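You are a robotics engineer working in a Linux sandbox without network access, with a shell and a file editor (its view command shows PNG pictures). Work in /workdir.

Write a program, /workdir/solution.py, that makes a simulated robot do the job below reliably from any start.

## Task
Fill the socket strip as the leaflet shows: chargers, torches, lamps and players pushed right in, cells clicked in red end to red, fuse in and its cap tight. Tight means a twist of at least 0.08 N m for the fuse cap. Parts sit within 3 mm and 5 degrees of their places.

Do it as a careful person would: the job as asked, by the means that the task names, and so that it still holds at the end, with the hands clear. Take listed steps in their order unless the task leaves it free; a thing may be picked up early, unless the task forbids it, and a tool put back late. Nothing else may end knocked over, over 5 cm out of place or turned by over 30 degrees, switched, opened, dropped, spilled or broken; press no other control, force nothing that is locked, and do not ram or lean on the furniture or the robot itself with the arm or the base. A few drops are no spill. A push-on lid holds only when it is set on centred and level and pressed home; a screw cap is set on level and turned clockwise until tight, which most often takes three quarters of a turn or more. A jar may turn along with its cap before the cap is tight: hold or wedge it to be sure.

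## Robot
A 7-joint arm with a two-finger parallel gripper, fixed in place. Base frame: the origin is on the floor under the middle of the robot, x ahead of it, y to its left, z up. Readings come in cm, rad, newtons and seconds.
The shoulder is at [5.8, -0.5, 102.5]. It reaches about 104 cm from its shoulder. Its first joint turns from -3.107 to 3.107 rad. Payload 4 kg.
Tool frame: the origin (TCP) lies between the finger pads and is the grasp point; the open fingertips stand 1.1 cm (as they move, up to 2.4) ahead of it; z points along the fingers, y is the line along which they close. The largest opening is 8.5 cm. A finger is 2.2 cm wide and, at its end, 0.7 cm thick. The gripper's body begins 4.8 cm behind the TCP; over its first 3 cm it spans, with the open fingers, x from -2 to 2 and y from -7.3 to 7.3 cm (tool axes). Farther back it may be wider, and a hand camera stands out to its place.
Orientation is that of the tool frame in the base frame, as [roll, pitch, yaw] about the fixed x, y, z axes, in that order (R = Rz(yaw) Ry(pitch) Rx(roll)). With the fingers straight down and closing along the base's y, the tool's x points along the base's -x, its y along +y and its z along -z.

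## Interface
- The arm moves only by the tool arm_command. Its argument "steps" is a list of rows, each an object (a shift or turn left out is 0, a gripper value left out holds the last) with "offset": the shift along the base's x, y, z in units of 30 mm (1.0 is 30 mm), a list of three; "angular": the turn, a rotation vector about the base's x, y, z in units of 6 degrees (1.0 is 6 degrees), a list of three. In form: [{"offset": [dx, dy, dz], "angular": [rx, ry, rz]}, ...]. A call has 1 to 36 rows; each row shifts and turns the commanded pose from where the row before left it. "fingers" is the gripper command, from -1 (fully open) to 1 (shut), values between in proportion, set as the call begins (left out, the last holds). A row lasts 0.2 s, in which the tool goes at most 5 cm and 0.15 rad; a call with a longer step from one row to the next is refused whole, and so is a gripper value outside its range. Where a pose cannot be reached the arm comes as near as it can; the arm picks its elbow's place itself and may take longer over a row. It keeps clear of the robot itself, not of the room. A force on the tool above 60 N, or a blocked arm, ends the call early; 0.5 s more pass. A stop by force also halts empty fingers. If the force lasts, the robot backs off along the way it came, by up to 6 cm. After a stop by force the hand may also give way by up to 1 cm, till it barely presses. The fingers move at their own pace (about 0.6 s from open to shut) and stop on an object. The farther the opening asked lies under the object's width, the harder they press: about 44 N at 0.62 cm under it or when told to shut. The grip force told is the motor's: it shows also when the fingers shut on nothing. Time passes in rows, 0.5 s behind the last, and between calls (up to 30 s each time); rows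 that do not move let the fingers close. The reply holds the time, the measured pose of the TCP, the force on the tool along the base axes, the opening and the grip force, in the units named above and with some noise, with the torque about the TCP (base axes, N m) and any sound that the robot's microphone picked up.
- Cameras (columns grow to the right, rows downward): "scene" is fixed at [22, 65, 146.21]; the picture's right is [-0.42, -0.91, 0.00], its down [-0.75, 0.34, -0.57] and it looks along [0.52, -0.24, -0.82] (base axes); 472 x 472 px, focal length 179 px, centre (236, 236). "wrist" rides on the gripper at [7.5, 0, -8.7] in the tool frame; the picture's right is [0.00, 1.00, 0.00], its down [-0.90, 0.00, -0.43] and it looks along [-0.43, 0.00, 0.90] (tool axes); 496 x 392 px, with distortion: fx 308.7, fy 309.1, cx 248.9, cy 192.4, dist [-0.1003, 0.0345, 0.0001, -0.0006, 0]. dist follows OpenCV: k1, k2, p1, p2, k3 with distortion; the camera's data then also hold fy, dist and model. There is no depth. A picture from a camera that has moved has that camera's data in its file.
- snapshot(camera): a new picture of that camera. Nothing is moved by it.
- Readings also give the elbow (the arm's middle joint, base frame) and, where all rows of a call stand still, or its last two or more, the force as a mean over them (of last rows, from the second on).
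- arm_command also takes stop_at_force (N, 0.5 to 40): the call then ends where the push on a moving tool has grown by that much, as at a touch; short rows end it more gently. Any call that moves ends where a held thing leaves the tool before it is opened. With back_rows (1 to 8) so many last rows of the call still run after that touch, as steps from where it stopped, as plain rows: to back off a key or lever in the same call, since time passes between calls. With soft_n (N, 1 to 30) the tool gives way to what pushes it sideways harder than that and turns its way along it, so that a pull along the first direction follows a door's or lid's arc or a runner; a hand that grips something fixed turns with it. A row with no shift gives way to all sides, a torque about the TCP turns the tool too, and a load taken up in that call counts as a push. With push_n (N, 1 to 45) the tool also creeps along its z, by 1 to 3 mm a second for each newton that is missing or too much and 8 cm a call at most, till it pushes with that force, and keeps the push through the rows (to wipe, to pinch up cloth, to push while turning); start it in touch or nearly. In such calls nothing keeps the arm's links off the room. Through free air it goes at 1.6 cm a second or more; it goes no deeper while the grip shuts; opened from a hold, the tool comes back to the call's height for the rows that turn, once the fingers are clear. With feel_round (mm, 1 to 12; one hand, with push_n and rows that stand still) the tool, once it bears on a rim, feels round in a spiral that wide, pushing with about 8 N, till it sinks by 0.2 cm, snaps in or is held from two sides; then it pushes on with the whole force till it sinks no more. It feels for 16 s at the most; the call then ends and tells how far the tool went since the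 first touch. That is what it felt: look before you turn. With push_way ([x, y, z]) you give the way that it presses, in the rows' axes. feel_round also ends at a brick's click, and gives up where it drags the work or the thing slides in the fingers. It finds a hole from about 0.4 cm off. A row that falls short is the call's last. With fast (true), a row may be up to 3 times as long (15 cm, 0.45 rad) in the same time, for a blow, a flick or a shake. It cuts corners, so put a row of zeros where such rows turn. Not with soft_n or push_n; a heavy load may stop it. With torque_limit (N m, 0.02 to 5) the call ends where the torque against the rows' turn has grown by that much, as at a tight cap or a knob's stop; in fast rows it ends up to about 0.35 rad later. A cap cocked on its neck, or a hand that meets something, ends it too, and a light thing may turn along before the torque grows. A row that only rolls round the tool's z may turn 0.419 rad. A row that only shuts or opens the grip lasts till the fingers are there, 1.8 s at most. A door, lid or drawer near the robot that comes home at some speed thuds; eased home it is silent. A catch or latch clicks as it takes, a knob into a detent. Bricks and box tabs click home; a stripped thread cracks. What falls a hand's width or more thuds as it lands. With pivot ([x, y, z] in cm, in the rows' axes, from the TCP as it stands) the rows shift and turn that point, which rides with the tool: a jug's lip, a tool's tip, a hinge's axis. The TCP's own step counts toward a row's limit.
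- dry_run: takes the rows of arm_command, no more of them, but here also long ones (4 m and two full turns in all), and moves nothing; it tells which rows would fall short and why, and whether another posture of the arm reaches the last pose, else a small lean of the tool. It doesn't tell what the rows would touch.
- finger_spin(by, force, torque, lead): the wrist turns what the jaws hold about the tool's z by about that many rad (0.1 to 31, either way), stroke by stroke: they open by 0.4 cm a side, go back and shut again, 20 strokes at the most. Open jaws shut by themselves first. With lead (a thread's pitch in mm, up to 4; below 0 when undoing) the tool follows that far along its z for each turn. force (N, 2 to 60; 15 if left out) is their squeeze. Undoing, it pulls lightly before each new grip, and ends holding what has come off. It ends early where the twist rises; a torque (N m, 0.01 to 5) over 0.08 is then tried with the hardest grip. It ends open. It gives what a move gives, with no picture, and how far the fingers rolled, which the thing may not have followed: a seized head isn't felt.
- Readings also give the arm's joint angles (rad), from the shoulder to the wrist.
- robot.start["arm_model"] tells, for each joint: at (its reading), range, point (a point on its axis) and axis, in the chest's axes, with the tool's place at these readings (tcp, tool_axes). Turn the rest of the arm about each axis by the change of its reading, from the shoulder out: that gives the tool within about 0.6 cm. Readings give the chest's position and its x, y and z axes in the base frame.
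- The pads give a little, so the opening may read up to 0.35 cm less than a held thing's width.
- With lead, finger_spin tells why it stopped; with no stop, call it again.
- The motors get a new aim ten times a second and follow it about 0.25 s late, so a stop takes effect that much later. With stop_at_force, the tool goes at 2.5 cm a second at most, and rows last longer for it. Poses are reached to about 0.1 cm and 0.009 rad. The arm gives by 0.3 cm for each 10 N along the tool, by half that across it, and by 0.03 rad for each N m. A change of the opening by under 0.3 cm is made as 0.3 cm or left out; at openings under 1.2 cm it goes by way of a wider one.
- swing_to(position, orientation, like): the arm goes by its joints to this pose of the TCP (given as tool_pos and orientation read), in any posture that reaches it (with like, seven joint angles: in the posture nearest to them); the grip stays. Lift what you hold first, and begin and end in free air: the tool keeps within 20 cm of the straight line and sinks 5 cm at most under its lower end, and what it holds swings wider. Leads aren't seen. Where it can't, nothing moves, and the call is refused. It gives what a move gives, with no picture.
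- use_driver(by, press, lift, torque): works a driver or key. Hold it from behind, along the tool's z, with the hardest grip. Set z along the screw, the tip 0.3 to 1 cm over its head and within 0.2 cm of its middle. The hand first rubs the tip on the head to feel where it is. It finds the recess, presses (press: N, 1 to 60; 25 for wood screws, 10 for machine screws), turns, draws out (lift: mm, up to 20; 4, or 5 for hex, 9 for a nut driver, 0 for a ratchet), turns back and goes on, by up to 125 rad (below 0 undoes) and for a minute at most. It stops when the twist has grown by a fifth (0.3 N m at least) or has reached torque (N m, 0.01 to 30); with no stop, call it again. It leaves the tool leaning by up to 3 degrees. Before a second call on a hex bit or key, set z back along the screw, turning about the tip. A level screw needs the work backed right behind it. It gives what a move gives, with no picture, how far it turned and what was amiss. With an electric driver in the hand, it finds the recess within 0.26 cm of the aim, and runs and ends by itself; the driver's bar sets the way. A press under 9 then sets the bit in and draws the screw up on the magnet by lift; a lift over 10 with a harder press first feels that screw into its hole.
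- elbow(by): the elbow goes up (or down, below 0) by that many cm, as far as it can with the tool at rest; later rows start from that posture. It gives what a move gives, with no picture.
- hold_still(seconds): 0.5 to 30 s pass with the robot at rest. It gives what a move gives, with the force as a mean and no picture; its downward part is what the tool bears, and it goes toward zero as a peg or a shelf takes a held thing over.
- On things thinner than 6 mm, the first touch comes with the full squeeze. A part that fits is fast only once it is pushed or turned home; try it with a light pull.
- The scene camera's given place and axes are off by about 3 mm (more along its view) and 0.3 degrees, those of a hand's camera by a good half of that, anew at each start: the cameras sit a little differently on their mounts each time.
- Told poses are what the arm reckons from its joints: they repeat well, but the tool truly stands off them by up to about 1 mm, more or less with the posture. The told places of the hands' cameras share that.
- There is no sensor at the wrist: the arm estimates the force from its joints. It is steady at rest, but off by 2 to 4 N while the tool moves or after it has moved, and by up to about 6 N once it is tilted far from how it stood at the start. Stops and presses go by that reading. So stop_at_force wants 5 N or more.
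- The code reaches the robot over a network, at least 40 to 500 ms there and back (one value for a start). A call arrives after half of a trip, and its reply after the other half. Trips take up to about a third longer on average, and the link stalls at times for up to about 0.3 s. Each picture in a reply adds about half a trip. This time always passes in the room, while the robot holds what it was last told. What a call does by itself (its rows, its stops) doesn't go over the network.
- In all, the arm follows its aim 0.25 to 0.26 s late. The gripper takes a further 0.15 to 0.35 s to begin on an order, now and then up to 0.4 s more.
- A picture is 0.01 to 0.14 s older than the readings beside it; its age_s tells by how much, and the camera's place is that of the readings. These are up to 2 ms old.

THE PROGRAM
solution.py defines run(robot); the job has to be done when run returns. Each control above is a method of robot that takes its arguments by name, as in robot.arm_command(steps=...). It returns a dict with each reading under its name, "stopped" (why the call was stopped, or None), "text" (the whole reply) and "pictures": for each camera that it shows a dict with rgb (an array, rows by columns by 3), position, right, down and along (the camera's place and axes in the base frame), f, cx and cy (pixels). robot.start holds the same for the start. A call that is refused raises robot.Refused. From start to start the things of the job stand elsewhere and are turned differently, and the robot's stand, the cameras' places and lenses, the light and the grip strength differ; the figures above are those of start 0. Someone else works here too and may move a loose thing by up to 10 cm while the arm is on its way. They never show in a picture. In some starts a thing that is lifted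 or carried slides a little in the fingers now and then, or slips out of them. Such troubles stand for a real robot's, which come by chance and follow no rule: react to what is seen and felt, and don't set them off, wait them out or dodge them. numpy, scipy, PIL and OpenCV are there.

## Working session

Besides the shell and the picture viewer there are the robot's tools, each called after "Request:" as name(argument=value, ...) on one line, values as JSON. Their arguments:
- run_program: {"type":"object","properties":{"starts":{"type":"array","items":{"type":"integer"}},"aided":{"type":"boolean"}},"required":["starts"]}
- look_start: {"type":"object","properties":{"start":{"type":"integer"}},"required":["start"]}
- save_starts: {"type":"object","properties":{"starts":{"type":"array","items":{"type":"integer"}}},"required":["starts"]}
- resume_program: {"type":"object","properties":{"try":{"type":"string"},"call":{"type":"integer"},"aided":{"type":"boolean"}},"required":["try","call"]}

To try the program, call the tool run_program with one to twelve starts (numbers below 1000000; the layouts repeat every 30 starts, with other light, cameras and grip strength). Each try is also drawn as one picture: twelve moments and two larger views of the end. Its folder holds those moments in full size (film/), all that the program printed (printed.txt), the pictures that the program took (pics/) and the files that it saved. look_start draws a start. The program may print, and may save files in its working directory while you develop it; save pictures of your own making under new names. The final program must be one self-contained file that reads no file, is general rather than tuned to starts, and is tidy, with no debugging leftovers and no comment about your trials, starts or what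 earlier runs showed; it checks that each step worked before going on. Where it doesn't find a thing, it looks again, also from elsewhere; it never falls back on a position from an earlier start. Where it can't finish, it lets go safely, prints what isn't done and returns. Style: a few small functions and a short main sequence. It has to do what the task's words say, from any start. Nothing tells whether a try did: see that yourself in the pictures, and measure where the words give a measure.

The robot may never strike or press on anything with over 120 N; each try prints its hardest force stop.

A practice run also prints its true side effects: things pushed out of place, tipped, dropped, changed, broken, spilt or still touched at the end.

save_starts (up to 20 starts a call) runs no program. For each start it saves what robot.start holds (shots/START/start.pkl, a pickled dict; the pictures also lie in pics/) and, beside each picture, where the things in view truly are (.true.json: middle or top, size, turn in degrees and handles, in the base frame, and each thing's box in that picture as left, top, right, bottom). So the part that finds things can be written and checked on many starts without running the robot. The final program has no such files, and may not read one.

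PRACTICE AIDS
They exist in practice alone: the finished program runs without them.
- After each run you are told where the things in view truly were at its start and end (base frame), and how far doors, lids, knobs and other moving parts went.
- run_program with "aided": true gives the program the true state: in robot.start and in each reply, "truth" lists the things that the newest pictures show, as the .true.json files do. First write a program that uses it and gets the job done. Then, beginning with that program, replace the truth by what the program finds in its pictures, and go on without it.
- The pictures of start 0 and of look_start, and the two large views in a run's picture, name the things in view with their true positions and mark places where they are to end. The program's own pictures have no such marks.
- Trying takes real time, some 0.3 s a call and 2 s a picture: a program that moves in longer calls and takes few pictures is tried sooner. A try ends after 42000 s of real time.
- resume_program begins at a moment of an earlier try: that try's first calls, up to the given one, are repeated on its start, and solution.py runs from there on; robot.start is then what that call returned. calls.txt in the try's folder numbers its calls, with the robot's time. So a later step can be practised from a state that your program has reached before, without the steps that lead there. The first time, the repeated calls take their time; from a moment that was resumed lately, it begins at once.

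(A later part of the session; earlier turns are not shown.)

```bash
cd /workdir; cat src/c_vision.py src/cb_bench.py
```

```text
# ---------------------------------------------------------------- the height map

MAP_CORNER, MAP_SIZE, MAP_STEP = np.array([-50.0, -22.0]), (1050, 540), 0.1
MAP_X, MAP_Y = np.float32(np.indices(MAP_SIZE) * MAP_STEP + MAP_CORNER[:, None, None])


def map_cells(points):
    cells = ((points[..., :2] - np.float32(MAP_CORNER)) / MAP_STEP + 0.5).astype(np.int32)
    return np.clip(cells[..., 0], 0, MAP_SIZE[0] - 1), np.clip(cells[..., 1], 0, MAP_SIZE[1] - 1)


def pile(heights, shape, at, tones=None):
    """Raises the height map to the top of the shape; notes in 'tones' how bright it is from above."""
    for (colour, corners), planes in zip(shape.solids, np.split(shape.planes @ inverse(at), shape.first[1:])):
        i, j = map_cells(apply(at, corners))
        patch = np.s_[i.min():i.max() + 1, j.min():j.max() + 1]
        x, y = (np.float32(np.mgrid[patch]).T * MAP_STEP + MAP_CORNER).T
        top, bottom = np.full(x.shape, np.inf), np.full(x.shape, -np.inf)
        for a, b, c, d in planes:
            level = -(a * x + b * y + d) / np.copysign(max(abs(c), 1e-4), c)
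            np.minimum(top, level, out=top) if not np.signbit(c) else np.maximum(bottom, level, out=bottom)
        higher = (top > bottom) & (top > heights[patch])
        heights[patch][higher] = top[higher]
        if tones is not None:
            tones[patch][higher] = COLOURS[colour][1][0]
    return heights


def padded(heights, margin):
    size = 2 * int(round(margin / MAP_STEP)) + 1
    return cv2.dilate(heights, cv2.getStructuringElement(cv2.MORPH_ELLIPSE, (size, size))) + margin


def in_sight(points, eye, heights):
    """Whether the line from each point to the eye stays over the height map."""
    line = points[..., None, :] + unit(eye - points)[..., None, :] * np.geomspace(0.3, 12, 20)[:, None]
    return (line[..., 2] + 0.1 > heights[map_cells(line)]).all(-1)


# ---------------------------------------------------------------- seeing

# A colour has a spread, and runs from its lit to its shaded tint. A tint is (brightness, red over green,
# green over blue), in logarithms and relative to the white of the strip. Steel also mirrors any other tint.
COLOURS = {
    "white": (0.05, (0.15, -0.02, -0.04), (-0.6, 0.06, 0.15)),
    "grey": (0.05, (-0.3, -0.04, -0.08), (-1.15, 0.08, 0.22)),
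    "black": (0.06, (-1.0, -0.04, -0.08), (-2.1, 0.15, 0.3)),
    "hole": (0.1, (-1.15, 0.0, 0.0), (-2.2, 0.16, 0.3)),
    "void": (0.15, (-2.4, 0.1, 0.2), (-2.8, 0.05, 0.1)),
    "steel": (0.09, (0.1, -0.06, -0.12), (-0.85, 0.15, 0.25)),
    "brass": (0.16, (-0.45, 0.2, 0.85), (-1.4, 0.3, 1.0)),
    "brown": (0.06, (-0.45, 0.2, 0.22), (-1.4, 0.3, 0.5)),
    "teal": (0.14, (-0.5, -0.6, -0.09), (-1.1, -0.65, 0.05), (-1.9, -0.8, 0.15)),
    "purple": (0.11, (-0.5, 0.18, -0.5), (-1.2, 0.3, -0.48), (-1.9, 0.48, -0.7)),
    "red": (0.12, (-0.4, 0.65, -0.08), (-0.85, 1.02, 0.1), (-1.6, 0.78, 0.3)),
    "green": (0.12, (-0.4, -0.45, 0.25), (-0.85, -0.68, 0.5), (-1.6, -0.3, 0.62)),
    "blue": (0.1, (-0.55, -0.35, -0.68), (-1.4, -0.1, -0.15)),
    "pink": (0.09, (-0.1, 0.48, -0.32), (-1.05, 0.57, 0.06)),
    "orange": (0.11, (-0.4, 0.57, 0.68), (-1.3, 0.66, 0.8)),
    "yellow": (0.12, (-0.2, 0.13, 0.7), (-0.8, 0.21, 1.55), (-1.5, 0.28, 1.05)),
    "wood": (0.06, (-0.2, 0.08, 0.15), (-1.6, 0.16, 0.35)),
    "table": (0.05, (-0.4, 0.1, 0.08), (-1.8, 0.16, 0.2)),
    "shadow": (0.08, (-1.3, 0.2, 0.5), (-1.9, 0.32, 1.0)),
    "wall": (0.07, (-0.35, 0.2, 0.7), (-1.0, 0.25, 0.85))}
TINT_CORNER, TINT_STEP, TINT_SIZE = np.array([-2.8, -1.3, -1.1]), np.array([0.1, 0.03, 0.05]), (36, 92, 64)
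DIRECTIONS = sphere(260)
SKIN_POINTS, EDGE_POINTS, BORDER = 64, 72, 24
TRUST_RESTING, TRUST_SEATED, TRUST_UNMOVED, TRUST_ASTRAY = 1.2, 1.3, 1.15, 0.85


def colour_table():
    """For each colour and each tint: how sure it is that the tint is this colour and not the background."""
    tints, likeness = np.indices(TINT_SIZE).reshape(3, -1).T * TINT_STEP + TINT_CORNER, {}
    for name, (scatter, *course) in COLOURS.items():
        scale = np.array([0.25, scatter, 1.7 * scatter])
        course = np.linspace(course[:-1], course[1:], 30).reshape(-1, 3)
        likeness[name] = (1 + KDTree(course / scale).query(tints / scale)[0] ** 2 / 8) ** -5
    background = 0.03 + 0.7 * likeness["table"] + 0.4 * likeness["wood"] + 0.5 * (likeness["wall"] + likeness["shadow"])
    return np.float32([np.maximum(own / (own + background), 0.5 * (name == "steel")) for name, own in likeness.items()])


COLOUR_TABLE = colour_table()


def colour_numbers(shape):
    return np.array([list(COLOURS).index(colour) for colour, _ in shape.solids])


class View:
    """A picture without its lens distortion. Its camera's 'pose' is in the bench frame."""

    def __init__(self, picture):
        rows, columns = picture["rgb"].shape[:2]
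        lens = np.array([[picture["f"], 0, picture["cx"]], [0, picture.get("fy", picture["f"]), picture["cy"]], [0, 0, 1]])
        self.lens = lens + np.outer([BORDER, BORDER, 0], Z)
        x, y = cv2.initUndistortRectifyMap(lens, np.array(picture.get("dist", [0] * 5), float), None, self.lens,
                                           (columns + 2 * BORDER, rows + 2 * BORDER), cv2.CV_32FC1)
        self.rgb = cv2.remap(np.float32(picture["rgb"]), x, y, cv2.INTER_CUBIC, borderMode=cv2.BORDER_REPLICATE).clip(0)
        self.free = np.uint8((x > 2) & (y > 2) & (x < columns - 3) & (y < rows - 3))
        self.free[[0, -1]] = self.free[:, [0, -1]] = 0
        axes = np.column_stack([picture["right"], picture["down"], picture["along"]])
        self.pose = self.told = pose(picture["position"], Rotation.from_matrix(axes).as_matrix())

    def balance(self, white):
        logs = np.log(cv2.GaussianBlur(self.rgb, (0, 0), 0.6) / np.float32(white) + 0.04)
        tints = logs @ np.float32([[1 / 3, 1, 0], [1 / 3, -1, 1], [1 / 3, 0, -1]])
        cells = np.round((tints - TINT_CORNER) / TINT_STEP).astype(int)
        self.codes = np.ravel_multi_index(np.moveaxis(cells, -1, 0), TINT_SIZE, mode="clip").astype(np.int32)
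        self.tints = tints * np.float32([1, 1, 0.7])
        self.roots = np.sqrt(self.rgb / np.float32(white))

    def without(self, solids, margin):
        """A copy in which what the solids hide, and a margin of pixels round it, is not free."""
        view = copy(self)
        view.free = self.free.copy()
        for solid in (apply(inverse(self.pose), points) for points in solids):
            rays = (solid / np.maximum(solid[:, 2:], 0.5)) @ self.lens.T
            rim = cv2.convexHull(np.int32(rays[:, :2].round()))
            cv2.fillConvexPoly(view.free, rim, 0)
            cv2.polylines(view.free, [rim], True, 0, 2 * margin)
        return view

    def project(self, points):
        rays = apply(np.float32(self.lens @ inverse(self.pose)[:3]), points)
        return rays[..., :2] / np.maximum(rays[..., 2:], 1e-3)

    def pixels(self, spots):
        """Indices into the flattened picture; spots outside it fall on its rim, which is never free."""
        rows, columns = self.free.shape
        return (np.clip(spots[..., 1] + 0.5, 0, rows - 1).astype(np.int32) * columns
                + np.clip(spots[..., 0] + 0.5, 0, columns - 1).astype(np.int32))

    def shows(self, points):
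        return self.free.take(self.pixels(self.project(points))) > 0


@lru_cache(maxsize=None)
def template(shape, direction):
    """What the shape shows from one of the DIRECTIONS: skin and edge points, the edges' sides, the colours, and
    which edges are on its outline."""
    eye = shape.middle + DIRECTIONS[direction] * 25
    skin, facing, skin_solid = shape.faces(eye)
    edge, _, side, edge_solid = shape.outline(eye)
    i, j = spread(facing, SKIN_POINTS)[0], spread(np.ones(len(edge)), EDGE_POINTS)[0]
    sides = np.vstack([0 * skin[i], -side[j], side[j]])
    colours = colour_numbers(shape)[np.concatenate([skin_solid[i], edge_solid[j]])]
    outermost = ~shape.hides(2 * (edge[j] + 0.1 * side[j]) - eye, eye)
    return np.float32(np.vstack([skin[i], edge[j], edge[j]])), np.float32(sides), colours, outermost


def agreement(shape, poses, views, step=0.13, heights=None):
    """From 0 to 1 for each pose: the shape's colours are where they should be, and change across its edges."""
    sums, counts, edges = np.zeros((2, len(poses))), np.zeros((2, len(poses))), np.s_[:, SKIN_POINTS:]
    for view in views:
        eyes = np.einsum("nji,nj->ni", poses[:, :3, :3], view.pose[:3, 3] - poses[:, :3, 3]) - shape.middle
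        used, which = np.unique((np.float32(eyes) @ np.float32(DIRECTIONS.T)).argmax(1), return_inverse=True)
        points, sides, colours, outermost = (np.array(column) for column in zip(*(template(shape, d) for d in used)))
        points = apply(np.float32(poses), (points + step * sides)[which])
        pixels = view.pixels(view.project(points))
        inner, outer = pixels[:, :-EDGE_POINTS], pixels[:, -EDGE_POINTS:]
        match = COLOUR_TABLE[colours[which], view.codes.take(inner)]
        tints = view.tints.reshape(-1, 3)
        contrast = tints.take(inner[edges], 0) - tints.take(outer, 0)
        contrast = np.einsum("nmk,nmk->nm", contrast, contrast)
        beyond = COLOUR_TABLE[colours[which][edges], view.codes.take(outer)] * outermost[which]
        match[edges] = (0.25 + 0.75 * match[edges]) * (1 - 0.6 * beyond ** 2) * contrast / (contrast + 0.04)
        weight = view.free.take(inner) * (20 / np.linalg.norm(eyes, axis=1, keepdims=True))
        if heights is not None:
            weight *= in_sight(points[:, :-EDGE_POINTS], view.pose[:3, 3], heights)
        sums += np.add.reduceat(match * weight, [0, SKIN_POINTS], axis=1).T
        counts += np.add.reduceat(weight, [0, SKIN_POINTS], axis=1).T
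    return np.sqrt(((sums + 2) / (counts + 10)).prod(0))


def edge_misses(shape, at, view, reach, heights):
    """The shape's edges against the nearest edges in the picture: for each point its place, the pixels
    that it should move, and the pixels that it moves by for each cm along the bench's axes."""
    eye = view.pose[:3, 3]
    points, along, side, solid = shape.outline(apply(inverse(at), eye))
    points, along, side = apply(at, points), along @ at[:3, :3].T, side @ at[:3, :3].T
    spots = view.project(points)
    across = unit(view.project(points + 0.01 * along) - spots)[:, ::-1] * [1, -1]
    gain = np.stack([((view.project(points + 0.01 * axis) - spots) * across).sum(1) * 100 for axis in (X, Y, Z)], 1)
    outward = np.sign((gain * side).sum(1, keepdims=True))
    steps = np.arange(-reach - 2, reach + 2.01, 0.25)
    lines = np.float32(spots[:, None] + (across * outward)[:, None] * steps[:, None])
    pixels = view.pixels(lines)
    keep = view.free.take(pixels).all(1) & (True if heights is None else in_sight(points, eye, heights))
    if not keep.any():
        return np.zeros((0, 3)), np.zeros(0), np.zeros((0, 3))
    profile = cv2.remap(view.roots, lines[keep], None, cv2.INTER_CUBIC)
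    slope = np.linalg.norm(profile[:, 4:] - profile[:, :-4], axis=2)
    before, here, after = slope[:, 5:-7], slope[:, 6:-6], slope[:, 7:-5]
    own = COLOUR_TABLE[colour_numbers(shape)[solid[keep], None], view.codes.take(pixels[keep])]
    polarity = 0.3 + own[:, :-16] * (1 - 0.5 * own[:, 16:])
    merit = ((here >= before) & (here >= after) & (here > 0.025)) * np.minimum(here, 0.15) * polarity
    best = np.arange(len(merit)), (merit * np.exp(-0.5 * (steps[8:-8] / reach) ** 2)).argmax(1)
    bend = np.maximum(2 * here[best] - before[best] - after[best], 1e-6)
    misses = steps[8:-8][best[1]] + 0.125 * (after[best] - before[best]) / bend
    found = merit[best] > 0
    return points[keep][found], misses[found], (gain * outward)[keep][found]


def twist_rows(points, gain, centre):
    return np.hstack([gain, np.cross(points - centre, gain)])


def robust_solve(rows, misses, scale, stiffness, drift):
    """The change that fits most of the misses, held back by a prior from which we have already drifted."""
    change = np.zeros(rows.shape[1])
    for width in (3 * scale, 2 * scale, scale, scale, scale):
        weighted = rows.T / (1 + ((misses - rows @ change) / width) ** 2) ** 2 / (1 + scale ** 2)
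        change = np.linalg.solve(weighted @ rows + stiffness, weighted @ misses - stiffness @ drift)
    return change


def leeway(shift, degrees, axes=np.eye(3)):
    """The stiffness of a prior that leaves so much play along and about the axes."""
    both = np.kron(np.eye(2), axes)
    return both @ np.diag(np.concatenate([np.ones(3) * shift, np.ones(3) * degrees * DEG]) ** -2.0) @ both.T


def refine(shape, at, views, stiffness, heights=None, reaches=(4, 3, 2, 1.5)):
    """The pose nearby at which the shape's edges lie on those in the pictures."""
    drift = np.zeros(6)
    for reach in reaches:
        points, misses, gain = map(np.concatenate, zip(*(edge_misses(shape, at, v, reach, heights) for v in views)))
        change = robust_solve(twist_rows(points, gain, apply(at, shape.middle)), misses, 0.4 * reach, stiffness, drift)
        at, drift = nudged(at, shape.middle, change), drift + change
    return at


def distinct(shape, poses, scores, count, apart):
    """The best of the poses, no two of them with all corners nearer to each other than 'apart'."""
    probes, chosen, scores = apply(poses, shape.middle + np.diag(np.ptp(shape.corners, axis=0) / 2)), [], scores.copy()
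    while len(chosen) < count and scores.max() > 0:
        chosen.append(scores.argmax())
        scores[np.linalg.norm(probes - probes[chosen[-1]], axis=2).max(1) < apart] = 0
    return poses[chosen]


def climb(shape, poses, views, play, rng, axes=np.eye(3)):
    """Moves each pose by shrinking random steps to where it agrees best with the pictures."""
    blur = min(0.35, 0.3 * np.ptp(shape.corners, axis=0).min())
    for share in np.geomspace(1, 0.2, 8):
        changes = rng.normal(size=(len(poses), 40, 6)) * play * share @ np.kron(np.eye(2), axes.T)
        changes[:, 0] = 0
        tries = nudged(poses[:, None], shape.middle, changes).reshape(-1, 4, 4)
        scores = agreement(shape, tries, views, max(0.13, blur * share ** 0.6)).reshape(len(poses), -1)
        weights = np.exp((scores - scores.max(1, keepdims=True)) / (0.3 * scores.std(1, keepdims=True) + 1e-6))
        poses = nudged(poses, shape.middle, np.einsum("nm,nmk->nk", weights / weights.sum(1, keepdims=True), changes))
    return poses


def coloured_spots(kind, views, heights, area, count):
    """Places over the height map, within the area, round which all views show the colour of such a part."""
    colour, size, step = kind.colour, kind.size, min(0.7, kind.size / 2)
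    grid = np.float32(np.moveaxis(np.mgrid[WALL_X:50:step, TABLE_FRONT:MAP_Y[area].max():step, step + 0.1:12:1.7 * step], 0, -1))
    total, seen = np.zeros(grid.shape[:3]), np.full(grid.shape[:3], 0.3)
    for view in views:
        match = COLOUR_TABLE[list(COLOURS).index(colour)].take(view.codes)
        blur = 0.3 * size * view.lens[0, 0] / view.pose[2, 3]
        match = cv2.GaussianBlur(match, (0, 0), blur) - 0.6 * cv2.GaussianBlur(match, (0, 0), 2.5 * blur)
        pixels = view.pixels(view.project(grid))
        total += match.take(pixels) * view.free.take(pixels)
        seen += view.free.take(pixels)
    over = grid[..., 2] - padded(heights, 0.4 * step)[map_cells(grid)]
    scores, spots = total / seen * ((over > 0) & (over < 10 * step) & area[map_cells(grid)]), []
    while len(spots) < count and scores.max() > 0.06:
        spots.append(grid[np.unravel_index(scores.argmax(), scores.shape)])
        scores[np.linalg.norm(grid[..., :2] - spots[-1][:2], axis=-1) < 1 + 0.7 * size] = 0
    return spots


def at_rest(shape, poses, heights, ground):
    """From 0 to 1 for each pose: the shape neither floats over the ground nor is sunk in the heights."""
    points = apply(np.float32(poses), np.float32(shape.surface(shape.radius / 3)))
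    cells = map_cells(points)
    floating = (points[..., 2] - ground[cells]).min(1).clip(0)
    return np.exp(-floating / 3) * (points[..., 2] > heights[cells] - 0.3).mean(1)


def settled(shape, at, heights):
    """The pose into which the shape sinks and tips under its weight."""
    ground = cv2.erode(heights, np.ones((5, 5))) - 5 * (MAP_Y < TABLE_FRONT)
    for _ in range(3):
        points = apply(at, shape.surface(shape.radius / 10))
        rises = twist_rows(points, np.tile(Z, (len(points), 1)), apply(at, shape.middle))[:, 2:5]
        gaps = points[:, 2] - ground[map_cells(points)]
        near = (gaps > -0.7) & (gaps < 2)
        change = linprog([1, 0, 0], -rises[near], gaps[near], bounds=[(-1, 2), (-0.15, 0.15), (-0.15, 0.15)]).x
        at = nudged(at, shape.middle, np.array([0, 0, *change, 0]))
    return at


def laid(shape, at, views, heights):
    """The pose nearby at which the shape both rests and has its edges on those in the pictures."""
    for reaches in ((4, 3), (2, 1.5)):
        at = refine(shape, settled(shape, at, heights), views, leeway(np.array([0.3, 0.3, 0.01]), np.array([0.2, 0.2, 8])), heights, reaches)
    return at


def nearest_views(views, point):
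    return sorted((v for v in views if v.shows(point)), key=lambda v: np.linalg.norm(v.pose[:3, 3] - point))[:3]


def fitted(shape, poses, views, heights):
    """The poses with their edges brought onto those in the pictures, the first two also at rest; each behind its agreement."""
    free = np.array([refine(shape, at, views, leeway(0.3, 8), heights) for at in poses])
    poses = np.concatenate([free, [laid(shape, at, views, heights) for at in free[:2]]])
    scores = agreement(shape, poses, views, heights=heights) * at_rest(shape, poses, heights, padded(heights, 0.5))
    return list(zip(scores * np.where(np.arange(len(poses)) < len(free), 1, TRUST_RESTING), poses))


def scattered(kind, spot, level, rng, count=2400):
    """Random poses round the spot, on the table or at the level; in a third of them the part leans on something."""
    leans = turn(rng.normal(size=(count, 3)) * [0.45, 0.45, 0] * (rng.random((count, 1)) < 1 / 3))
    poses = spun(Z, rng.uniform(0, 360, count)) @ pose(rotation=leans) @ kind.rests[rng.integers(len(kind.rests), size=count)]
    poses[:, :2, 3] += spot[:2] - apply(poses, kind.anchor)[:, :2] + rng.normal(size=(count, 2)) * (0.2 + 0.15 * kind.size)
    poses[:, 2, 3] += rng.uniform(0, 1.2, count) + rng.choice([0, 0, level], count) - apply(poses, kind.shape.corners)[..., 2].min(1)
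    return poses


def search(kind, spots, views, heights, rng):
    """Resting poses near the spots that agree with the pictures, each behind its agreement."""
    shape, seeds, ground, results = kind.shape, [], padded(heights, 0.5), []
    for spot in spots:
        near, poses = nearest_views(views, spot), scattered(kind, spot, max(ground[map_cells(spot)] - 1.2, 0), rng)
        scores = agreement(shape, poses, near, 0.35) * at_rest(shape, poses, heights, ground)
        seeds.append((scores.max(), distinct(shape, poses, scores, 10, 0.5 * shape.radius), near))
    for first, poses, near in sorted(seeds, key=lambda seed: -seed[0])[:3]:
        if len(poses) and all(first > 0.6 * score for score, _ in results):
            poses = climb(shape, poses, near, np.array([0.4, 0.4, 0.4, 0.16, 0.16, 0.2]), rng)
            results += fitted(shape, distinct(shape, poses, agreement(shape, poses, near, heights=heights), 4, 0.5), near, heights)
    return results


def locate(kind, spots, seats, last, false_leads, views, heights, rng):
    """The part's agreement with the pictures and its pose, away from the false leads. Less is asked of a pose in one of
    the seats, and more of one among the neighbour's things; of two that are as good, that near the last one wins."""
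    def fresh(point):
        return all(np.linalg.norm((point - lead)[:2]) > 2 for lead in false_leads)

    def unmoved(at):
        return last is not None and np.linalg.norm(apply(at - last, shape.middle)) < 1.5

    shape, results = kind.shape, search(kind, filter(fresh, spots), views, heights, rng)
    if last is not None and (near := nearest_views(views, apply(last, shape.middle))):
        results += fitted(shape, [last], near, heights)
    results = [(score * TRUST_ASTRAY ** (at[0, 3] > NEIGHBOURS_X), at) for score, at in results]
    for at in seats:
        near = nearest_views(views, apply(at, shape.middle))
        if near and agreement(shape, at[None], near, 0.3, heights)[0] > 0.3:
            at = refine(shape, at, near, leeway(0.06, 1), heights)
            results.append((TRUST_SEATED * agreement(shape, at[None], near, heights=heights)[0], at))
    results = [(score, at) for score, at in results if fresh(apply(at, shape.middle))]
    return max(results, key=lambda result: result[0] * TRUST_UNMOVED ** unmoved(result[1]), default=(0, None))


def seating(kind, goal, views, heights):
    """The pose of a part at its goal: the goal itself, unless the pictures plainly show it standing high or askew."""
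    tilts = range(-kind.play, kind.play + 1, 2)
    lifts, about_x, about_y = np.array(list(product((0, 0.12, 0.35, 0.7), tilts, tilts))).T
    poses = pose(goal[:3, 3] + np.outer(lifts, Z)) @ spun(X, about_x) @ spun(Y, about_y) @ pose(rotation=goal[:3, :3])
    scores, amiss = agreement(kind.shape, poses, views, heights=heights), (lifts > 0.3) | (np.hypot(about_x, about_y) > 3)
    return poses[scores.argmax()] if scores.max() > 1.03 * scores[~amiss].max() else goal


# ---------------------------------------------------------------- finding the bench

@lru_cache(maxsize=None)
def bench_pattern(spacing):
    """Points on and round the strip and the stands, and how bright they are."""
    heights, tones = np.zeros(MAP_SIZE, np.float32), np.full(MAP_SIZE, -1.0, np.float32)
    for shape in (STANDS, STRIP):
        pile(heights, shape, np.eye(4), tones)
    points = np.moveaxis(np.mgrid[-33:35:spacing, -14.6:17:spacing, 0:1], 0, -1).reshape(-1, 3)
    points = points[abs(points[:, 1]) > 2.5]
    points[:, 2] = padded(heights, 0.2)[map_cells(points)] - 0.2
    return np.float32(points), cv2.GaussianBlur(tones, (0, 0), 0.4 * spacing / MAP_STEP)[map_cells(points)]


def bench_likeness(benches, view, spacing):
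    """How well the brightness in the picture follows the bench's pattern, for each pose of the bench."""
    points, tones = bench_pattern(spacing)
    blur = 0.4 * spacing * view.lens[0, 0] / (view.pose[2, 3] - TABLE_HEIGHT)
    light, scores = cv2.GaussianBlur(np.sqrt(view.rgb[..., 2]), (0, 0), blur), []
    light -= 0.8 * cv2.GaussianBlur(light, (0, 0), blur * 12 / spacing)
    for chunk in np.array_split(np.float32(benches), len(benches) // 1000 + 1):
        pixels = view.pixels(view.project(apply(chunk, points)))
        free = np.float32(view.free.take(pixels))
        seen, wanted = ((values - (values * free).sum(1, keepdims=True) / (free.sum(1, keepdims=True) + 1e-6)) * free
                        for values in (light.take(pixels), tones))
        scores.append((seen * wanted).mean(1) / np.sqrt((seen ** 2).mean(1) + 0.1) / tones.std())
    return np.concatenate(scores)


def likely_bench(view, rng):
    """Where the view, posed in the base frame, looks most like a bench that faces the robot, and how much."""
    around, away, askew = np.mgrid[-180:180:2.5, 35:85:2.0, -48:49:6.0].reshape(3, -1)
    benches = spun(Z, around) @ pose(np.outer(away, Y) + TABLE_HEIGHT * Z) @ spun(Z, askew)
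    scores = bench_likeness(benches, view, 2.0)
    for play, spacing in ((1.3, 1.5), (1.0, 1.0), (0.5, 1.0), (0.2, 0.5), (0.08, 0.5)):
        changes = nudged(np.eye(4), np.zeros(3), rng.normal(size=(20, 40, 6)) * play * [3, 0.8, 0, 0, 0, 0.025])
        benches = (benches[np.argsort(-scores)[:20], None] @ changes).reshape(-1, 4, 4)
        scores = bench_likeness(benches, view, spacing)
    return benches[scores.argmax()], scores.max()


def strip_white(view):
    points = np.moveaxis(np.mgrid[-18:22:0.5, STRIP_Y - 1.5:STRIP_Y + 2.5:0.5, STRIP_TOP:5], 0, -1).reshape(-1, 3)
    return np.median(view.rgb.reshape(-1, 3)[view.pixels(view.project(points[view.shows(points)]))], axis=0)


def calibrated(views, bench, mount):
    """The bench's pose and the camera's true seat on its mount that bring the strip's edges onto those in the
    views, and the share of the edges that then fit."""
    stiffness, drift = np.zeros((12, 12)), np.zeros(12)
    stiffness[:6, :6], stiffness[6:, 6:] = leeway(np.array([1, 1, 0.002]), np.array([0.02, 0.02, 2])), leeway(0.2, 0.3)
    for reach in (8, 6, 4, 3, 2, 1.5, 1.5):
        rows, misses = [], []
        for view in views:
            view.pose = inverse(bench) @ view.told @ mount
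            points, miss, gain = edge_misses(STRIP if reach > 3 else STRIP_MARKS, np.eye(4), view, reach, None)
            own = twist_rows(points, gain, view.pose[:3, 3]) @ np.kron(np.eye(2), view.pose[:3, :3])
            rows.append(np.hstack([twist_rows(points, gain, np.zeros(3)), -own]))
            misses.append(miss)
        change = robust_solve(np.vstack(rows), np.concatenate(misses), 0.4 * reach, stiffness, drift)
        bench, mount = (p @ nudged(np.eye(4), np.zeros(3), c) for p, c in ((bench, change[:6]), (mount, change[6:])))
        drift += change
    for view in views:
        view.pose = inverse(bench) @ view.told @ mount
    return bench, mount, (abs(np.concatenate(misses)) < 0.6).mean()


def leaflet_foot(views):
    """For each x of the height map: the y at which the views no longer show the table but the leaflet's pale sheet."""
    floor = np.stack([MAP_X, MAP_Y, 0 * MAP_X], axis=-1)
    pale, seen = np.full(MAP_SIZE, 0.01), np.full(MAP_SIZE, 0.01)
    for view in views:
        pixels = view.pixels(view.project(floor))
        pale += COLOUR_TABLE[list(COLOURS).index("white")].take(view.codes.take(pixels)) * view.free.take(pixels)
        seen += view.free.take(pixels)
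    sheet = cv2.blur(np.float32(pale / seen > 0.4) * (MAP_Y > LEAFLET_Y - 2), (41, 61)) > 0.5
    foot = np.where(sheet, MAP_Y, MAP_Y.max()).min(1)
    return minimum_filter1d(foot, 31).clip(LEAFLET_Y)[:, None]
```

```bash
cd /workdir; cat src/d_arm.py src/e_plan.py
```

```text
# ---------------------------------------------------------------- the arm

DOWN, OPEN, TOUCH, DEEPER = spun(X, 180), 8.5, 6, 0.06
TAPS = np.array([(0.25, 0), (-0.25, 0), (0, 0)] + sorted(
    [(0.125 * i, 0.2 * j) for i, j in product(range(-6, 7), range(-2, 3)) if (i + j) % 2 == 0 and (j or abs(i) > 2)],
    key=lambda offset: np.hypot(offset[0], 1.7 * offset[1]))[:26])


def heading(tools):
    """The yaw in degrees of a tool that points more or less down."""
    return np.degrees(np.arctan2(tools[..., 1, 0] + tools[..., 0, 1], tools[..., 0, 0] - tools[..., 1, 1]))


class Linkage:
    """The arm's joints, in the base frame."""

    def __init__(self, start):
        model = start["arm_model"]
        chest = pose(start["chest position"], np.array(start["chest axes"]).T)
        points, self.range = apply(chest, [*model["point"], model["tcp"]]), np.array(model["range"])
        self.shoulder = np.append(points[0, :2], points[1, 2])
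        chain = [self.shoulder, points[3], points[5], points[7]]
        self.upper, self.lower, self.hand = np.linalg.norm(np.diff(chain, axis=0), axis=1)

    def to_wrist(self, tools):
        """From the shoulder to the wrist's centre."""
        return tools[..., :3, 3] - self.hand * tools[..., :3, 2] - self.shoulder

    def within_reach(self, tools):
        """The poses, drawn level toward the shoulder as far as they are out of reach."""
        wrist, longest = self.to_wrist(tools), abs(self.upper + self.lower * np.exp(0.22j))
        excess = np.linalg.norm(wrist[..., :2], axis=-1, keepdims=True) - np.sqrt(longest ** 2 - wrist[..., 2:] ** 2)
        return pose(-unit(wrist * [1, 1, 0]) * excess.clip(0)) @ tools

    def roll(self, tools):
        """In degrees: the arm's direction, and how far the hand is turned from it."""
        x, y, _ = np.moveaxis(self.to_wrist(tools), -1, 0)
        direction = np.degrees(np.arctan2(y, x))
        return direction, (heading(tools) - direction + 180) % 360 - 180

    def postures(self, tools):
        """The elbow-up joint angles for tool poses, and how many rad they keep from their limits."""
        x, y, z = np.moveaxis(self.to_wrist(tools), -1, 0)
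        span = np.sqrt(x * x + y * y + z * z)
        elbow = np.arccos(np.clip((span ** 2 - self.upper ** 2 - self.lower ** 2) / (2 * self.upper * self.lower), -1, 1))
        lift = np.arctan2(np.hypot(x, y), z) - np.arctan2(self.lower * np.sin(elbow), self.upper + self.lower * np.cos(elbow))
        swing = np.arctan2(y, x)
        wrist = (spun(Y, -(lift + elbow) / DEG) @ spun(Z, -swing / DEG) @ tools @ spun(Z, 180))[..., :3, :3]
        joints = np.stack([swing, lift, 0 * lift, elbow, -np.arctan2(wrist[..., 1, 2], wrist[..., 0, 2]),
                           np.arccos(np.clip(wrist[..., 2, 2], -1, 1)), -np.arctan2(wrist[..., 2, 1], -wrist[..., 2, 0])], axis=-1)
        slack = np.minimum(joints - self.range[:, 0], self.range[:, 1] - joints)
        slack[..., 3] = np.minimum(slack[..., 3], elbow - 0.25)
        return joints, slack.min(-1)


def between(start, goal, step):
    """Evenly spaced poses that lead from one pose to another, the first left out."""
    shift, twist = goal[:3, 3] - start[:3, 3], turn_vector(goal[:3, :3] @ start[:3, :3].T)
    count = int(np.ceil(max(np.linalg.norm(shift) / step, np.linalg.norm(twist) / 0.12, 1)))
    shares = np.arange(1, count + 1)[:, None] / count
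    return pose(start[:3, 3] + shares * shift, turn(shares * twist) @ start[:3, :3])


class Setback(Exception):
    """A step did not go as planned."""


class Arm:
    """Moves the tool. Its poses are in the bench frame."""

    def __init__(self, robot):
        self.robot, self.reply, self.link = robot, robot.start, Linkage(robot.start)
        self.bench, self.commanded, self.heard = np.eye(4), self.told(), ""

    def told(self):
        return pose(self.reply["tool_pos"], Rotation.from_euler("xyz", self.reply["orientation"]).as_matrix())

    @property
    def tool(self):
        return inverse(self.bench) @ self.told()

    @property
    def aim(self):
        return inverse(self.bench) @ self.commanded

    @property
    def width(self):
        return self.reply["width"]

    @property
    def out_of_reach(self):
        return any("reach" in key for key in self.reply) or "reach" in str(self.reply["stopped"])

    def within_reach(self, tools):
        return inverse(self.bench) @ self.link.within_reach(self.bench @ tools)

    def call(self, control, goal, **arguments):
        """Runs one of the robot's controls; tells whether the tool got to the goal, a pose in the base frame."""
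        try:
            self.reply = control(**arguments)
        except self.robot.Refused as refusal:
            raise Setback(f"the robot refused a move ({refusal})") from None
        self.heard += str(self.reply.get("heard", ""))
        there = goal is not None and not self.reply["stopped"] and not self.out_of_reach
        self.commanded = goal if there else self.told()
        return there

    def follow(self, poses, **options):
        """Leads the tool through the poses; tells whether it got to the last."""
        for part in np.array_split(self.link.within_reach(self.bench @ poses), (len(poses) + 35) // 36):
            path = np.concatenate([self.commanded[None], part])
            twists = turn_vector(path[1:, :3, :3] @ np.swapaxes(path[:-1, :3, :3], 1, 2))
            rows = [{"offset": (shift / 3).tolist(), "angular": (twist / DEG / 6).tolist()}
                    for shift, twist in zip(np.diff(path[:, :3, 3], axis=0), twists)]
            if not self.call(self.robot.arm_command, part[-1], steps=rows, **options):
                return False
        return True

    def move(self, goal, step=2.5, **options):
        return self.follow(between(self.aim, goal, step), **options)

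    def travel(self, poses):
        """Like follow, through free air; on the way the elbow is raised whenever it has drifted down."""
        for part in np.array_split(poses, (len(poses) + 19) // 20):
            if not self.follow(part):
                return False
            if abs(self.reply["joint angles"][2]) > 0.75:
                self.call(self.robot.elbow, None, by=30)
                self.move(part[-1])
        return True

    def swing(self, goal):
        goal = self.link.within_reach(self.bench @ goal)
        return self.call(self.robot.swing_to, goal, position=goal[:3, 3].tolist(), like=self.link.postures(goal)[0].tolist(),
                         orientation=Rotation.from_matrix(goal[:3, :3]).as_euler("xyz").tolist())

    def grip(self, width):
        self.follow(self.aim[None], fingers=float(np.clip(1 - 2 * width / OPEN, -1, 1)))

    def lower(self, goal, gently):
        """Goes straight to the goal and stops at a touch. Before the slow last stretch it corrects its aim."""
        back = (self.aim - goal)[:3, 3]
        near = pose(unit(back) * np.clip(np.linalg.norm(back) - 0.7, 0, gently)) @ goal
        if not self.follow(np.concatenate([between(self.aim, near, 0.5), [near]]), stop_at_force=TOUCH):
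            return False
        self.commanded = self.told()
        return self.follow(np.concatenate([between(self.aim, near, 0.5), between(near, goal, 0.17)]), stop_at_force=TOUCH)

    def tap(self, touch):
        """Lifts, goes over the pose and presses lightly past it; gives the height at which the tool is held up."""
        over = raised(touch, 0.6)
        self.follow(np.array([raised(self.aim, over[2, 3] - self.aim[2, 3])] * 2 + [over] * 2))
        self.move(raised(touch, -0.5), 0.3)
        return self.tool[2, 3]

    def seek(self, goal):
        """From a touch over the goal, taps round about till one spot lets the held part in deeper, and stays there."""
        across = unit(np.cross(goal[:3, 1], Z))
        touches = pose(TAPS @ [across, np.cross(Z, across)]) @ raised(goal, self.tool[2, 3] - goal[2, 3])
        heights = []
        for touch in touches:
            heights.append(self.tap(touch))
            if len(heights) > 2 and min(heights) < np.sort(heights)[-2:].mean() - DEEPER:
                break
        if heights[-1] > min(heights) + DEEPER / 2:
            self.tap(touches[np.argmin(heights)])

    def feel_round(self):
        """Lets the robot feel, with a light push, for the hole or the neck that the held part fits; ends at a touch."""
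        self.call(self.robot.arm_command, None, steps=[{}] * 3, push_n=8, feel_round=4, push_way=[0, 0, -1])
        self.move(raised(self.aim, -2.5), 0.2, stop_at_force=TOUCH)

    def press(self, force):
        """Pushes straight down, ever harder up to the force or a click. The arm bends under the push, so it eases off
        toward where it began."""
        start = self.tool
        for _ in range(16):
            push = self.reply["ft_force"][2]
            if "snap" in self.heard or push > force or not self.move(raised(self.aim, -0.5 if push < force - 15 else -0.25), 0.17):
                break
        self.move(pose([*start[:2, 3], self.tool[2, 3]], self.aim[:3, :3]), 0.5)


# ---------------------------------------------------------------- planning

GAP, ASKEW, EXTRA_MOVE, STROKE = 0.35, 8, 7, 6
FURNITURE = pile(pile(np.zeros(MAP_SIZE, np.float32), STANDS, np.eye(4)), STRIP, np.eye(4))
NEIGHBOURS = np.float32(1.9 * (MAP_X > NEIGHBOURS_X))
HAND = np.float32(np.vstack([WRIST.surface(2.0)] + [fingers(width).surface(1.3) for width in (0.6, 4.5, OPEN)]))
HAND_HULL = HAND[ConvexHull(HAND).vertices]
VIEW_TURNS = np.array([spun(Z, yaw) @ spun(X, roll) @ spun(Y, pitch) @ DOWN for yaw, roll, pitch
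                       in product(range(0, 360, 15), range(-40, 41, 10), range(-40, 41, 10))])
SHUT, SHOVES = -2 * GAP, VIEW_TURNS.reshape(24, -1, 4, 4)[::3].reshape(-1, 4, 4) @ pose(-Z * finger_reach(0))
SHOVES[:, 2, 3] += abs(SHOVES[:, 2, :2]) @ [1.1, 0.7] - 0.15


@lru_cache(maxsize=None)
def hand_points(width):
    """Points on the fingers as they close on a part of this width, and on the rest of the hand."""
    shut, apart = fingers(width), fingers(width + 2 * GAP)
    ends, base = np.vstack([shut.surface(0.6), apart.surface(0.45)]), finger_reach(width) - 3.6
    rest = apart.surface(1.0)
    return np.float32(ends[ends[:, 2] > base]), np.float32(np.vstack([rest[rest[:, 2] < base], WRIST.surface(1.6)]))


def room(tools, points, *maps):
    """For each height map and each pose of the tool: how far the points that it carries stay over the map."""
    rows = [np.zeros((len(maps), 0))]
    for first in range(0, len(tools), 200):
        carried = apply(np.float32(tools[first:first + 200]), points)
        cells = np.ravel_multi_index(map_cells(carried), MAP_SIZE)
        rows.append([(carried[..., 2] - heights.take(cells)).min(1) for heights in maps])
    return np.hstack(rows)


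def way_out(tool):
    """The direction nearest to straight up in which the fingers can leave a part."""
    return unit(Z - tool[:3, 1] * tool[2, 1])


def hover(tool, way, points, heights):
    """The first pose from the tool's along the way at which the points are well clear."""
    poses = pose(np.outer(np.arange(2, 22, 0.5), way)) @ tool
    return poses[np.argmax(room(poses, points, padded(heights, 1.3))[0] > 0)]


def wall_room(tools):
    return tools[:, 0, 3] + (tools[:, 0, :3] @ HAND_HULL.T).min(1) - WALL_X


def posture_costs(arm, tools):
    """Infinite out of reach, at the wall, or where the wrist would flip; rising near those limits."""
    (joints, slack), (_, roll) = arm.link.postures(arm.bench @ tools), arm.link.roll(arm.bench @ tools)
    sideways, bend, spin = joints[:, 4:].T
    costs = 8 * (0.25 - slack).clip(0) + (spin / 1.8) ** 2 + 0.5 * sideways ** 2 + 10 * (0.45 - bend).clip(0)
    wrist_free = (abs(sideways) < 2) & (bend > 0.22) & (abs(spin) < 2.8) & (abs(spin - roll * DEG) < 3)
    return np.where((slack > 0.02) & wrist_free & (wall_room(tools) > 0), costs, np.inf)


class Cramped(Setback):
    """The hand has no room to take a part."""


class Planner:
    """Weighs the ways of taking a part and putting it down among the obstacles; a bold one makes do with less room."""

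    def __init__(self, arm, kind, heights, bold=False):
        self.arm, self.kind, self.heights, self.leniency = arm, kind, heights, 7 * bold
        self.maps = [padded(heights, margin) for margin in ((0, 0.2, 0.3, 1.3) if bold else (0.08, 0.25, 0.5, 1.3))]

    def costs(self, tools, widths, lean):
        """The cost of each pose of the hand round a part; infinite where it leans too far, is out of reach or collides."""
        leans, slants = np.degrees(np.arccos(-tools[:, 2, 2].clip(-1, 1))), np.degrees(np.arcsin(abs(tools[:, 2, 1]).clip(0, 1)))
        costs = np.where((leans < lean + self.leniency) & (slants < 33 + self.leniency), 5 * (leans / lean) ** 2 + (slants / 15) ** 2, np.inf)
        i = np.flatnonzero(costs < np.inf)
        costs[i] += np.maximum(posture_costs(self.arm, tools[i]), posture_costs(self.arm, raised(tools[i], 7)))
        for width in np.unique(widths):
            for points, maps, penalties in zip(hand_points(width), (self.maps[:3], self.maps[2:]), ((np.inf, 3, 1), (np.inf, 1.5))):
                i = np.flatnonzero((costs < np.inf) & (widths == width))
                costs[i] += np.where(room(tools[i], points, *maps).T < 0, penalties, 0).sum(1)
        return costs

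    def holds(self, at, grasps, widths, final):
        """The tool's poses and their costs, by twin and by grasp, for the part at a pose."""
        tools = raised(at, final * self.kind.drop) @ self.kind.twins[:, None] @ grasps
        costs = self.costs(tools.reshape(-1, 4, 4), np.tile(widths, len(tools)), self.kind.lean if final else 63)
        costs = costs.reshape(tools.shape[:2])
        if final and self.kind is KINDS["cap"]:
            costs = np.max([np.roll(costs, step, 0) for step in range(STROKE + 1)], 0)
        return tools, costs

    def free_seats(self):
        loose = padded(np.float32(self.heights > FURNITURE), 0.6) - 0.6
        points = np.float32(self.kind.shape.surface(0.7))
        return [seat for seat in self.kind.seats if not loose[map_cells(apply(seat, points))].any()]

    def table_places(self, rests):
        """Poses on the bare table, at the spots that are farthest from everything else."""
        bare = (self.heights == 0) & (MAP_Y > TABLE_FRONT + 0.5) & (MAP_X > WALL_X + 2)
        space = cv2.distanceTransform(np.uint8(bare), cv2.DIST_L2, 5) * MAP_STEP
        left, places, shape = space * (MAP_Y < 10), [], self.kind.shape
        for _ in range(10):
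            x, y = MAP_X.flat[left.argmax()], MAP_Y.flat[left.argmax()]
            left[np.hypot(MAP_X - x, MAP_Y - y) < 5] = 0
            for yaw, rest in product(range(0, 360, 45), rests):
                at = pose([x, y, 0]) @ spun(Z, yaw) @ pose(-apply(rest, shape.middle) * [1, 1, 0]) @ rest
                if space[map_cells(apply(at, shape.surface(0.7)))].min() > 1.0:
                    places.append(at)
        return places

    def way_station(self, at, in_hand, width):
        """Where to put a held part down for a new grasp: in a seat, on the table, or at last just as it is held."""
        as_held = raised(at, -apply(at, self.kind.shape.corners)[:, 2].min())
        for places in (self.free_seats(), self.table_places(self.kind.lying), self.table_places([as_held])):
            costs = [self.holds(place, inverse(in_hand)[None], [width], False)[1].min() for place in places]
            if min(costs, default=np.inf) < np.inf:
                return places[np.argmin(costs)]
        raise Setback("there is no room to put it down")

    def takings(self, at):
        """For each grasp: the tool's pose, the part's pose in the hand, and the cost. In a cramped place the hand may
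        come a little askew; the fingers then straighten the part as they close."""
        grasps, widths, _ = self.kind.grasps
        stances = nudged(at, self.kind.shape.middle, np.outer([0, -ASKEW, ASKEW], [0, 0, 0, 0, 0, DEG]))
        tools, costs = map(np.concatenate, zip(*(self.holds(stance, grasps, widths, False) for stance in stances)))
        costs[len(self.kind.twins):] += 5
        best, each = costs.argmin(0), np.arange(len(grasps))
        return tools[best, each], inverse(tools[best, each]) @ stances[best // len(self.kind.twins)], costs[best, each]

    def first_move(self, at, goal, whim):
        """The grasp (the tool's pose, the part's pose in the hand, its width) and where to put the part: at its goal or,
        if no one grasp serves for that, at a place on the way."""
        (grasps, widths, own), (tools, in_hands, taking) = self.kind.grasps, self.takings(at)
        own = own + whim(len(own))
        onward, places = self.holds(goal, grasps, widths, True)[1].min(0), np.tile(goal, (len(own), 1, 1))
        taking = taking + own
        for layer, stages in enumerate((self.free_seats, lambda: self.table_places(self.kind.lying))):
            if (taking + onward).min() < taking.min() + EXTRA_MOVE * (layer + 1.5) or taking.min() == np.inf:
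                break
            stages = [(stage, self.holds(stage, grasps, widths, False)[1].min(0)) for stage in stages()]
            for _ in range(layer + 1):
                for stage, costs, rest in [(stage, costs, (costs + own + onward).min()) for stage, costs in stages]:
                    total = costs + rest + EXTRA_MOVE + whim(1)
                    places[total < onward], onward = stage, np.minimum(total, onward)
        best = (taking + onward).argmin()
        if taking[best] + onward[best] == np.inf:
            raise Cramped("there is no way to take it")
        return (tools[best], in_hands[best], widths[best]), places[best]

    def can_take(self, at):
        return self.takings(at)[2].min() < np.inf

    def fingertips(self, point):
        """The best pose in which the shut fingers touch the point from above."""
        tools = pose(point) @ SHOVES
        costs = self.costs(tools, np.full(len(tools), SHUT), 25)
        if costs.min() == np.inf:
            raise Cramped("there is no way to press on it")
        return tools[costs.argmin()]

    def shove(self, at, whim):
        """The first and last pose of the shut fingers in a stroke that slides the part, best to where it can be taken."""
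        shape, options = self.kind.shape, []
        body, middle = np.float32(apply(at, shape.surface(0.3))), apply(at, shape.middle)
        beside = Planner(self.arm, self.kind, pile(self.heights.copy(), shape, at), bold=True)
        alone, ground = Planner(self.arm, self.kind, self.heights, bold=True), cv2.erode(self.heights, np.ones((5, 5)))
        for way in spun(Z, np.arange(0, 360, 45))[:, :3, 0]:
            gaps = np.array(list(product((1.3, 2.2), np.arange(-0.9, 1, 0.3))))
            tips = middle + ((body - middle) @ way).min() * way + gaps @ [-way, np.cross(Z, way)]
            starts = (pose(tips)[:, None] @ SHOVES).reshape(-1, 4, 4)
            costs = beside.costs(starts, np.full(len(starts), SHUT), 50) + np.repeat(abs(gaps).sum(1) * 2, len(SHOVES))
            for length in range(2, 36, 2):
                starts, costs, slide = starts[costs < np.inf], costs[costs < np.inf], pose(way * length)
                if not len(starts) or room(slide[None], body, ground)[0, 0] < -0.2 or middle[1] + way[1] * length < TABLE_FRONT + 2:
                    break
                costs = np.maximum(costs, alone.costs(slide @ starts, np.full(len(starts), SHUT), 50))
                start, free = starts[costs.argmin()], costs.min() < np.inf and self.can_take(slide @ at)
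                options.append((costs.min() + length / 3 + 25 * (not free) + whim(1)[0], start, pose(way * (length + 1)) @ start))
                if free:
                    break
        cost, *stroke = min(options, key=lambda option: option[0], default=[np.inf])
        if cost == np.inf:
            raise Setback("there is no way to get at it")
        return stroke


def vantage(arm, points, distance, wanted, heights, screens, other):
    """The tool's pose from which the camera sees the points best: about as far off and as turned as wanted, and not
    along the same line as the other view."""
    target, shares = points.mean(0), np.array([1, 1.2, 1.45])
    tools = pose(target) @ VIEW_TURNS @ pose(-apply(CAMERA, np.outer(shares * distance, Z)))[:, None]
    costs = ((swing_angle(tools, wanted) / 25) ** 2 + 6 * (shares[:, None] - 1)).ravel()
    tools = tools.reshape(-1, 4, 4)
    eyes = (tools @ CAMERA)[:, :3, 3]
    costs += posture_costs(arm, tools)
    if other is not None:
        costs += ((35 - angle(eyes - target, other.pose[:3, 3] - target)).clip(0) / 8) ** 2
    i = np.argsort(costs)[:500]
    hidden = 1 - in_sight(points, eyes[i, None], screens).mean(1)
    costs = np.where(room(tools[i], HAND, padded(heights, 1.8))[0] > 0, costs[i] + 12 * hidden, np.inf)
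    if costs.min() == np.inf:
        raise Setback("there is no place to look from")
    return tools[i[costs.argmin()]]


def glide(arm, goal):
    """Poses from the tool's to the goal, both included. The hand turns the way that its wrist allows, and it leans
    less on the way if the wrist would else come straight."""
    ends = np.array([arm.aim, goal])
    yaws = heading(ends)
    leans = turn_vector((ends @ inverse(spun(Z, yaws) @ DOWN))[:, :3, :3])
    yaws[1] = yaws[0] + np.diff(arm.link.roll(arm.bench @ ends)).sum()
    twist = np.ptp(yaws) * DEG + np.linalg.norm(leans[1] - leans[0])
    count = int(max(np.linalg.norm((goal - arm.aim)[:3, 3]) / 2, twist / 0.11)) + 2
    for righting in (0, 0.5, 1):
        tilts = np.linspace(*leans, count) * (1 - righting * np.sin(np.linspace(0, np.pi, count)))[:, None]
        path = pose(np.linspace(*ends[:, :3, 3], count), turn(tilts)) @ spun(Z, np.linspace(*yaws, count)) @ DOWN
        sideways, bend = arm.link.postures(arm.bench @ path)[0][:, 4:6].T
        if abs(sideways).max() < 2.2 and bend.min() > min(0.4, *bend[[0, -1]] - 0.05):
            break
    return path


def ridge(needs):
    """The lowest profile over the needs and their neighbours that rises once and falls once."""
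    needs = maximum_filter1d(needs.clip(0), 3)
    return np.minimum(np.maximum.accumulate(needs), np.maximum.accumulate(needs[::-1])[::-1])


def route(arm, goal, points, heights):
    """Poses that lead the tool to the goal: off the wall, within reach, and no higher than clears everything."""
    path, clear = glide(arm, goal), padded(heights, 1.25)
    for _ in range(3):
        path[:, 0, 3] += ridge(-wall_room(path))
        path = arm.within_reach(path)
        path[:, 2, 3] += ridge(-room(path, points, clear)[0])
    return np.concatenate([between(a, b, 2.6) for a, b in zip([arm.aim, *path], [*path, goal]) if not np.allclose(a, b)] + [[goal]])
```

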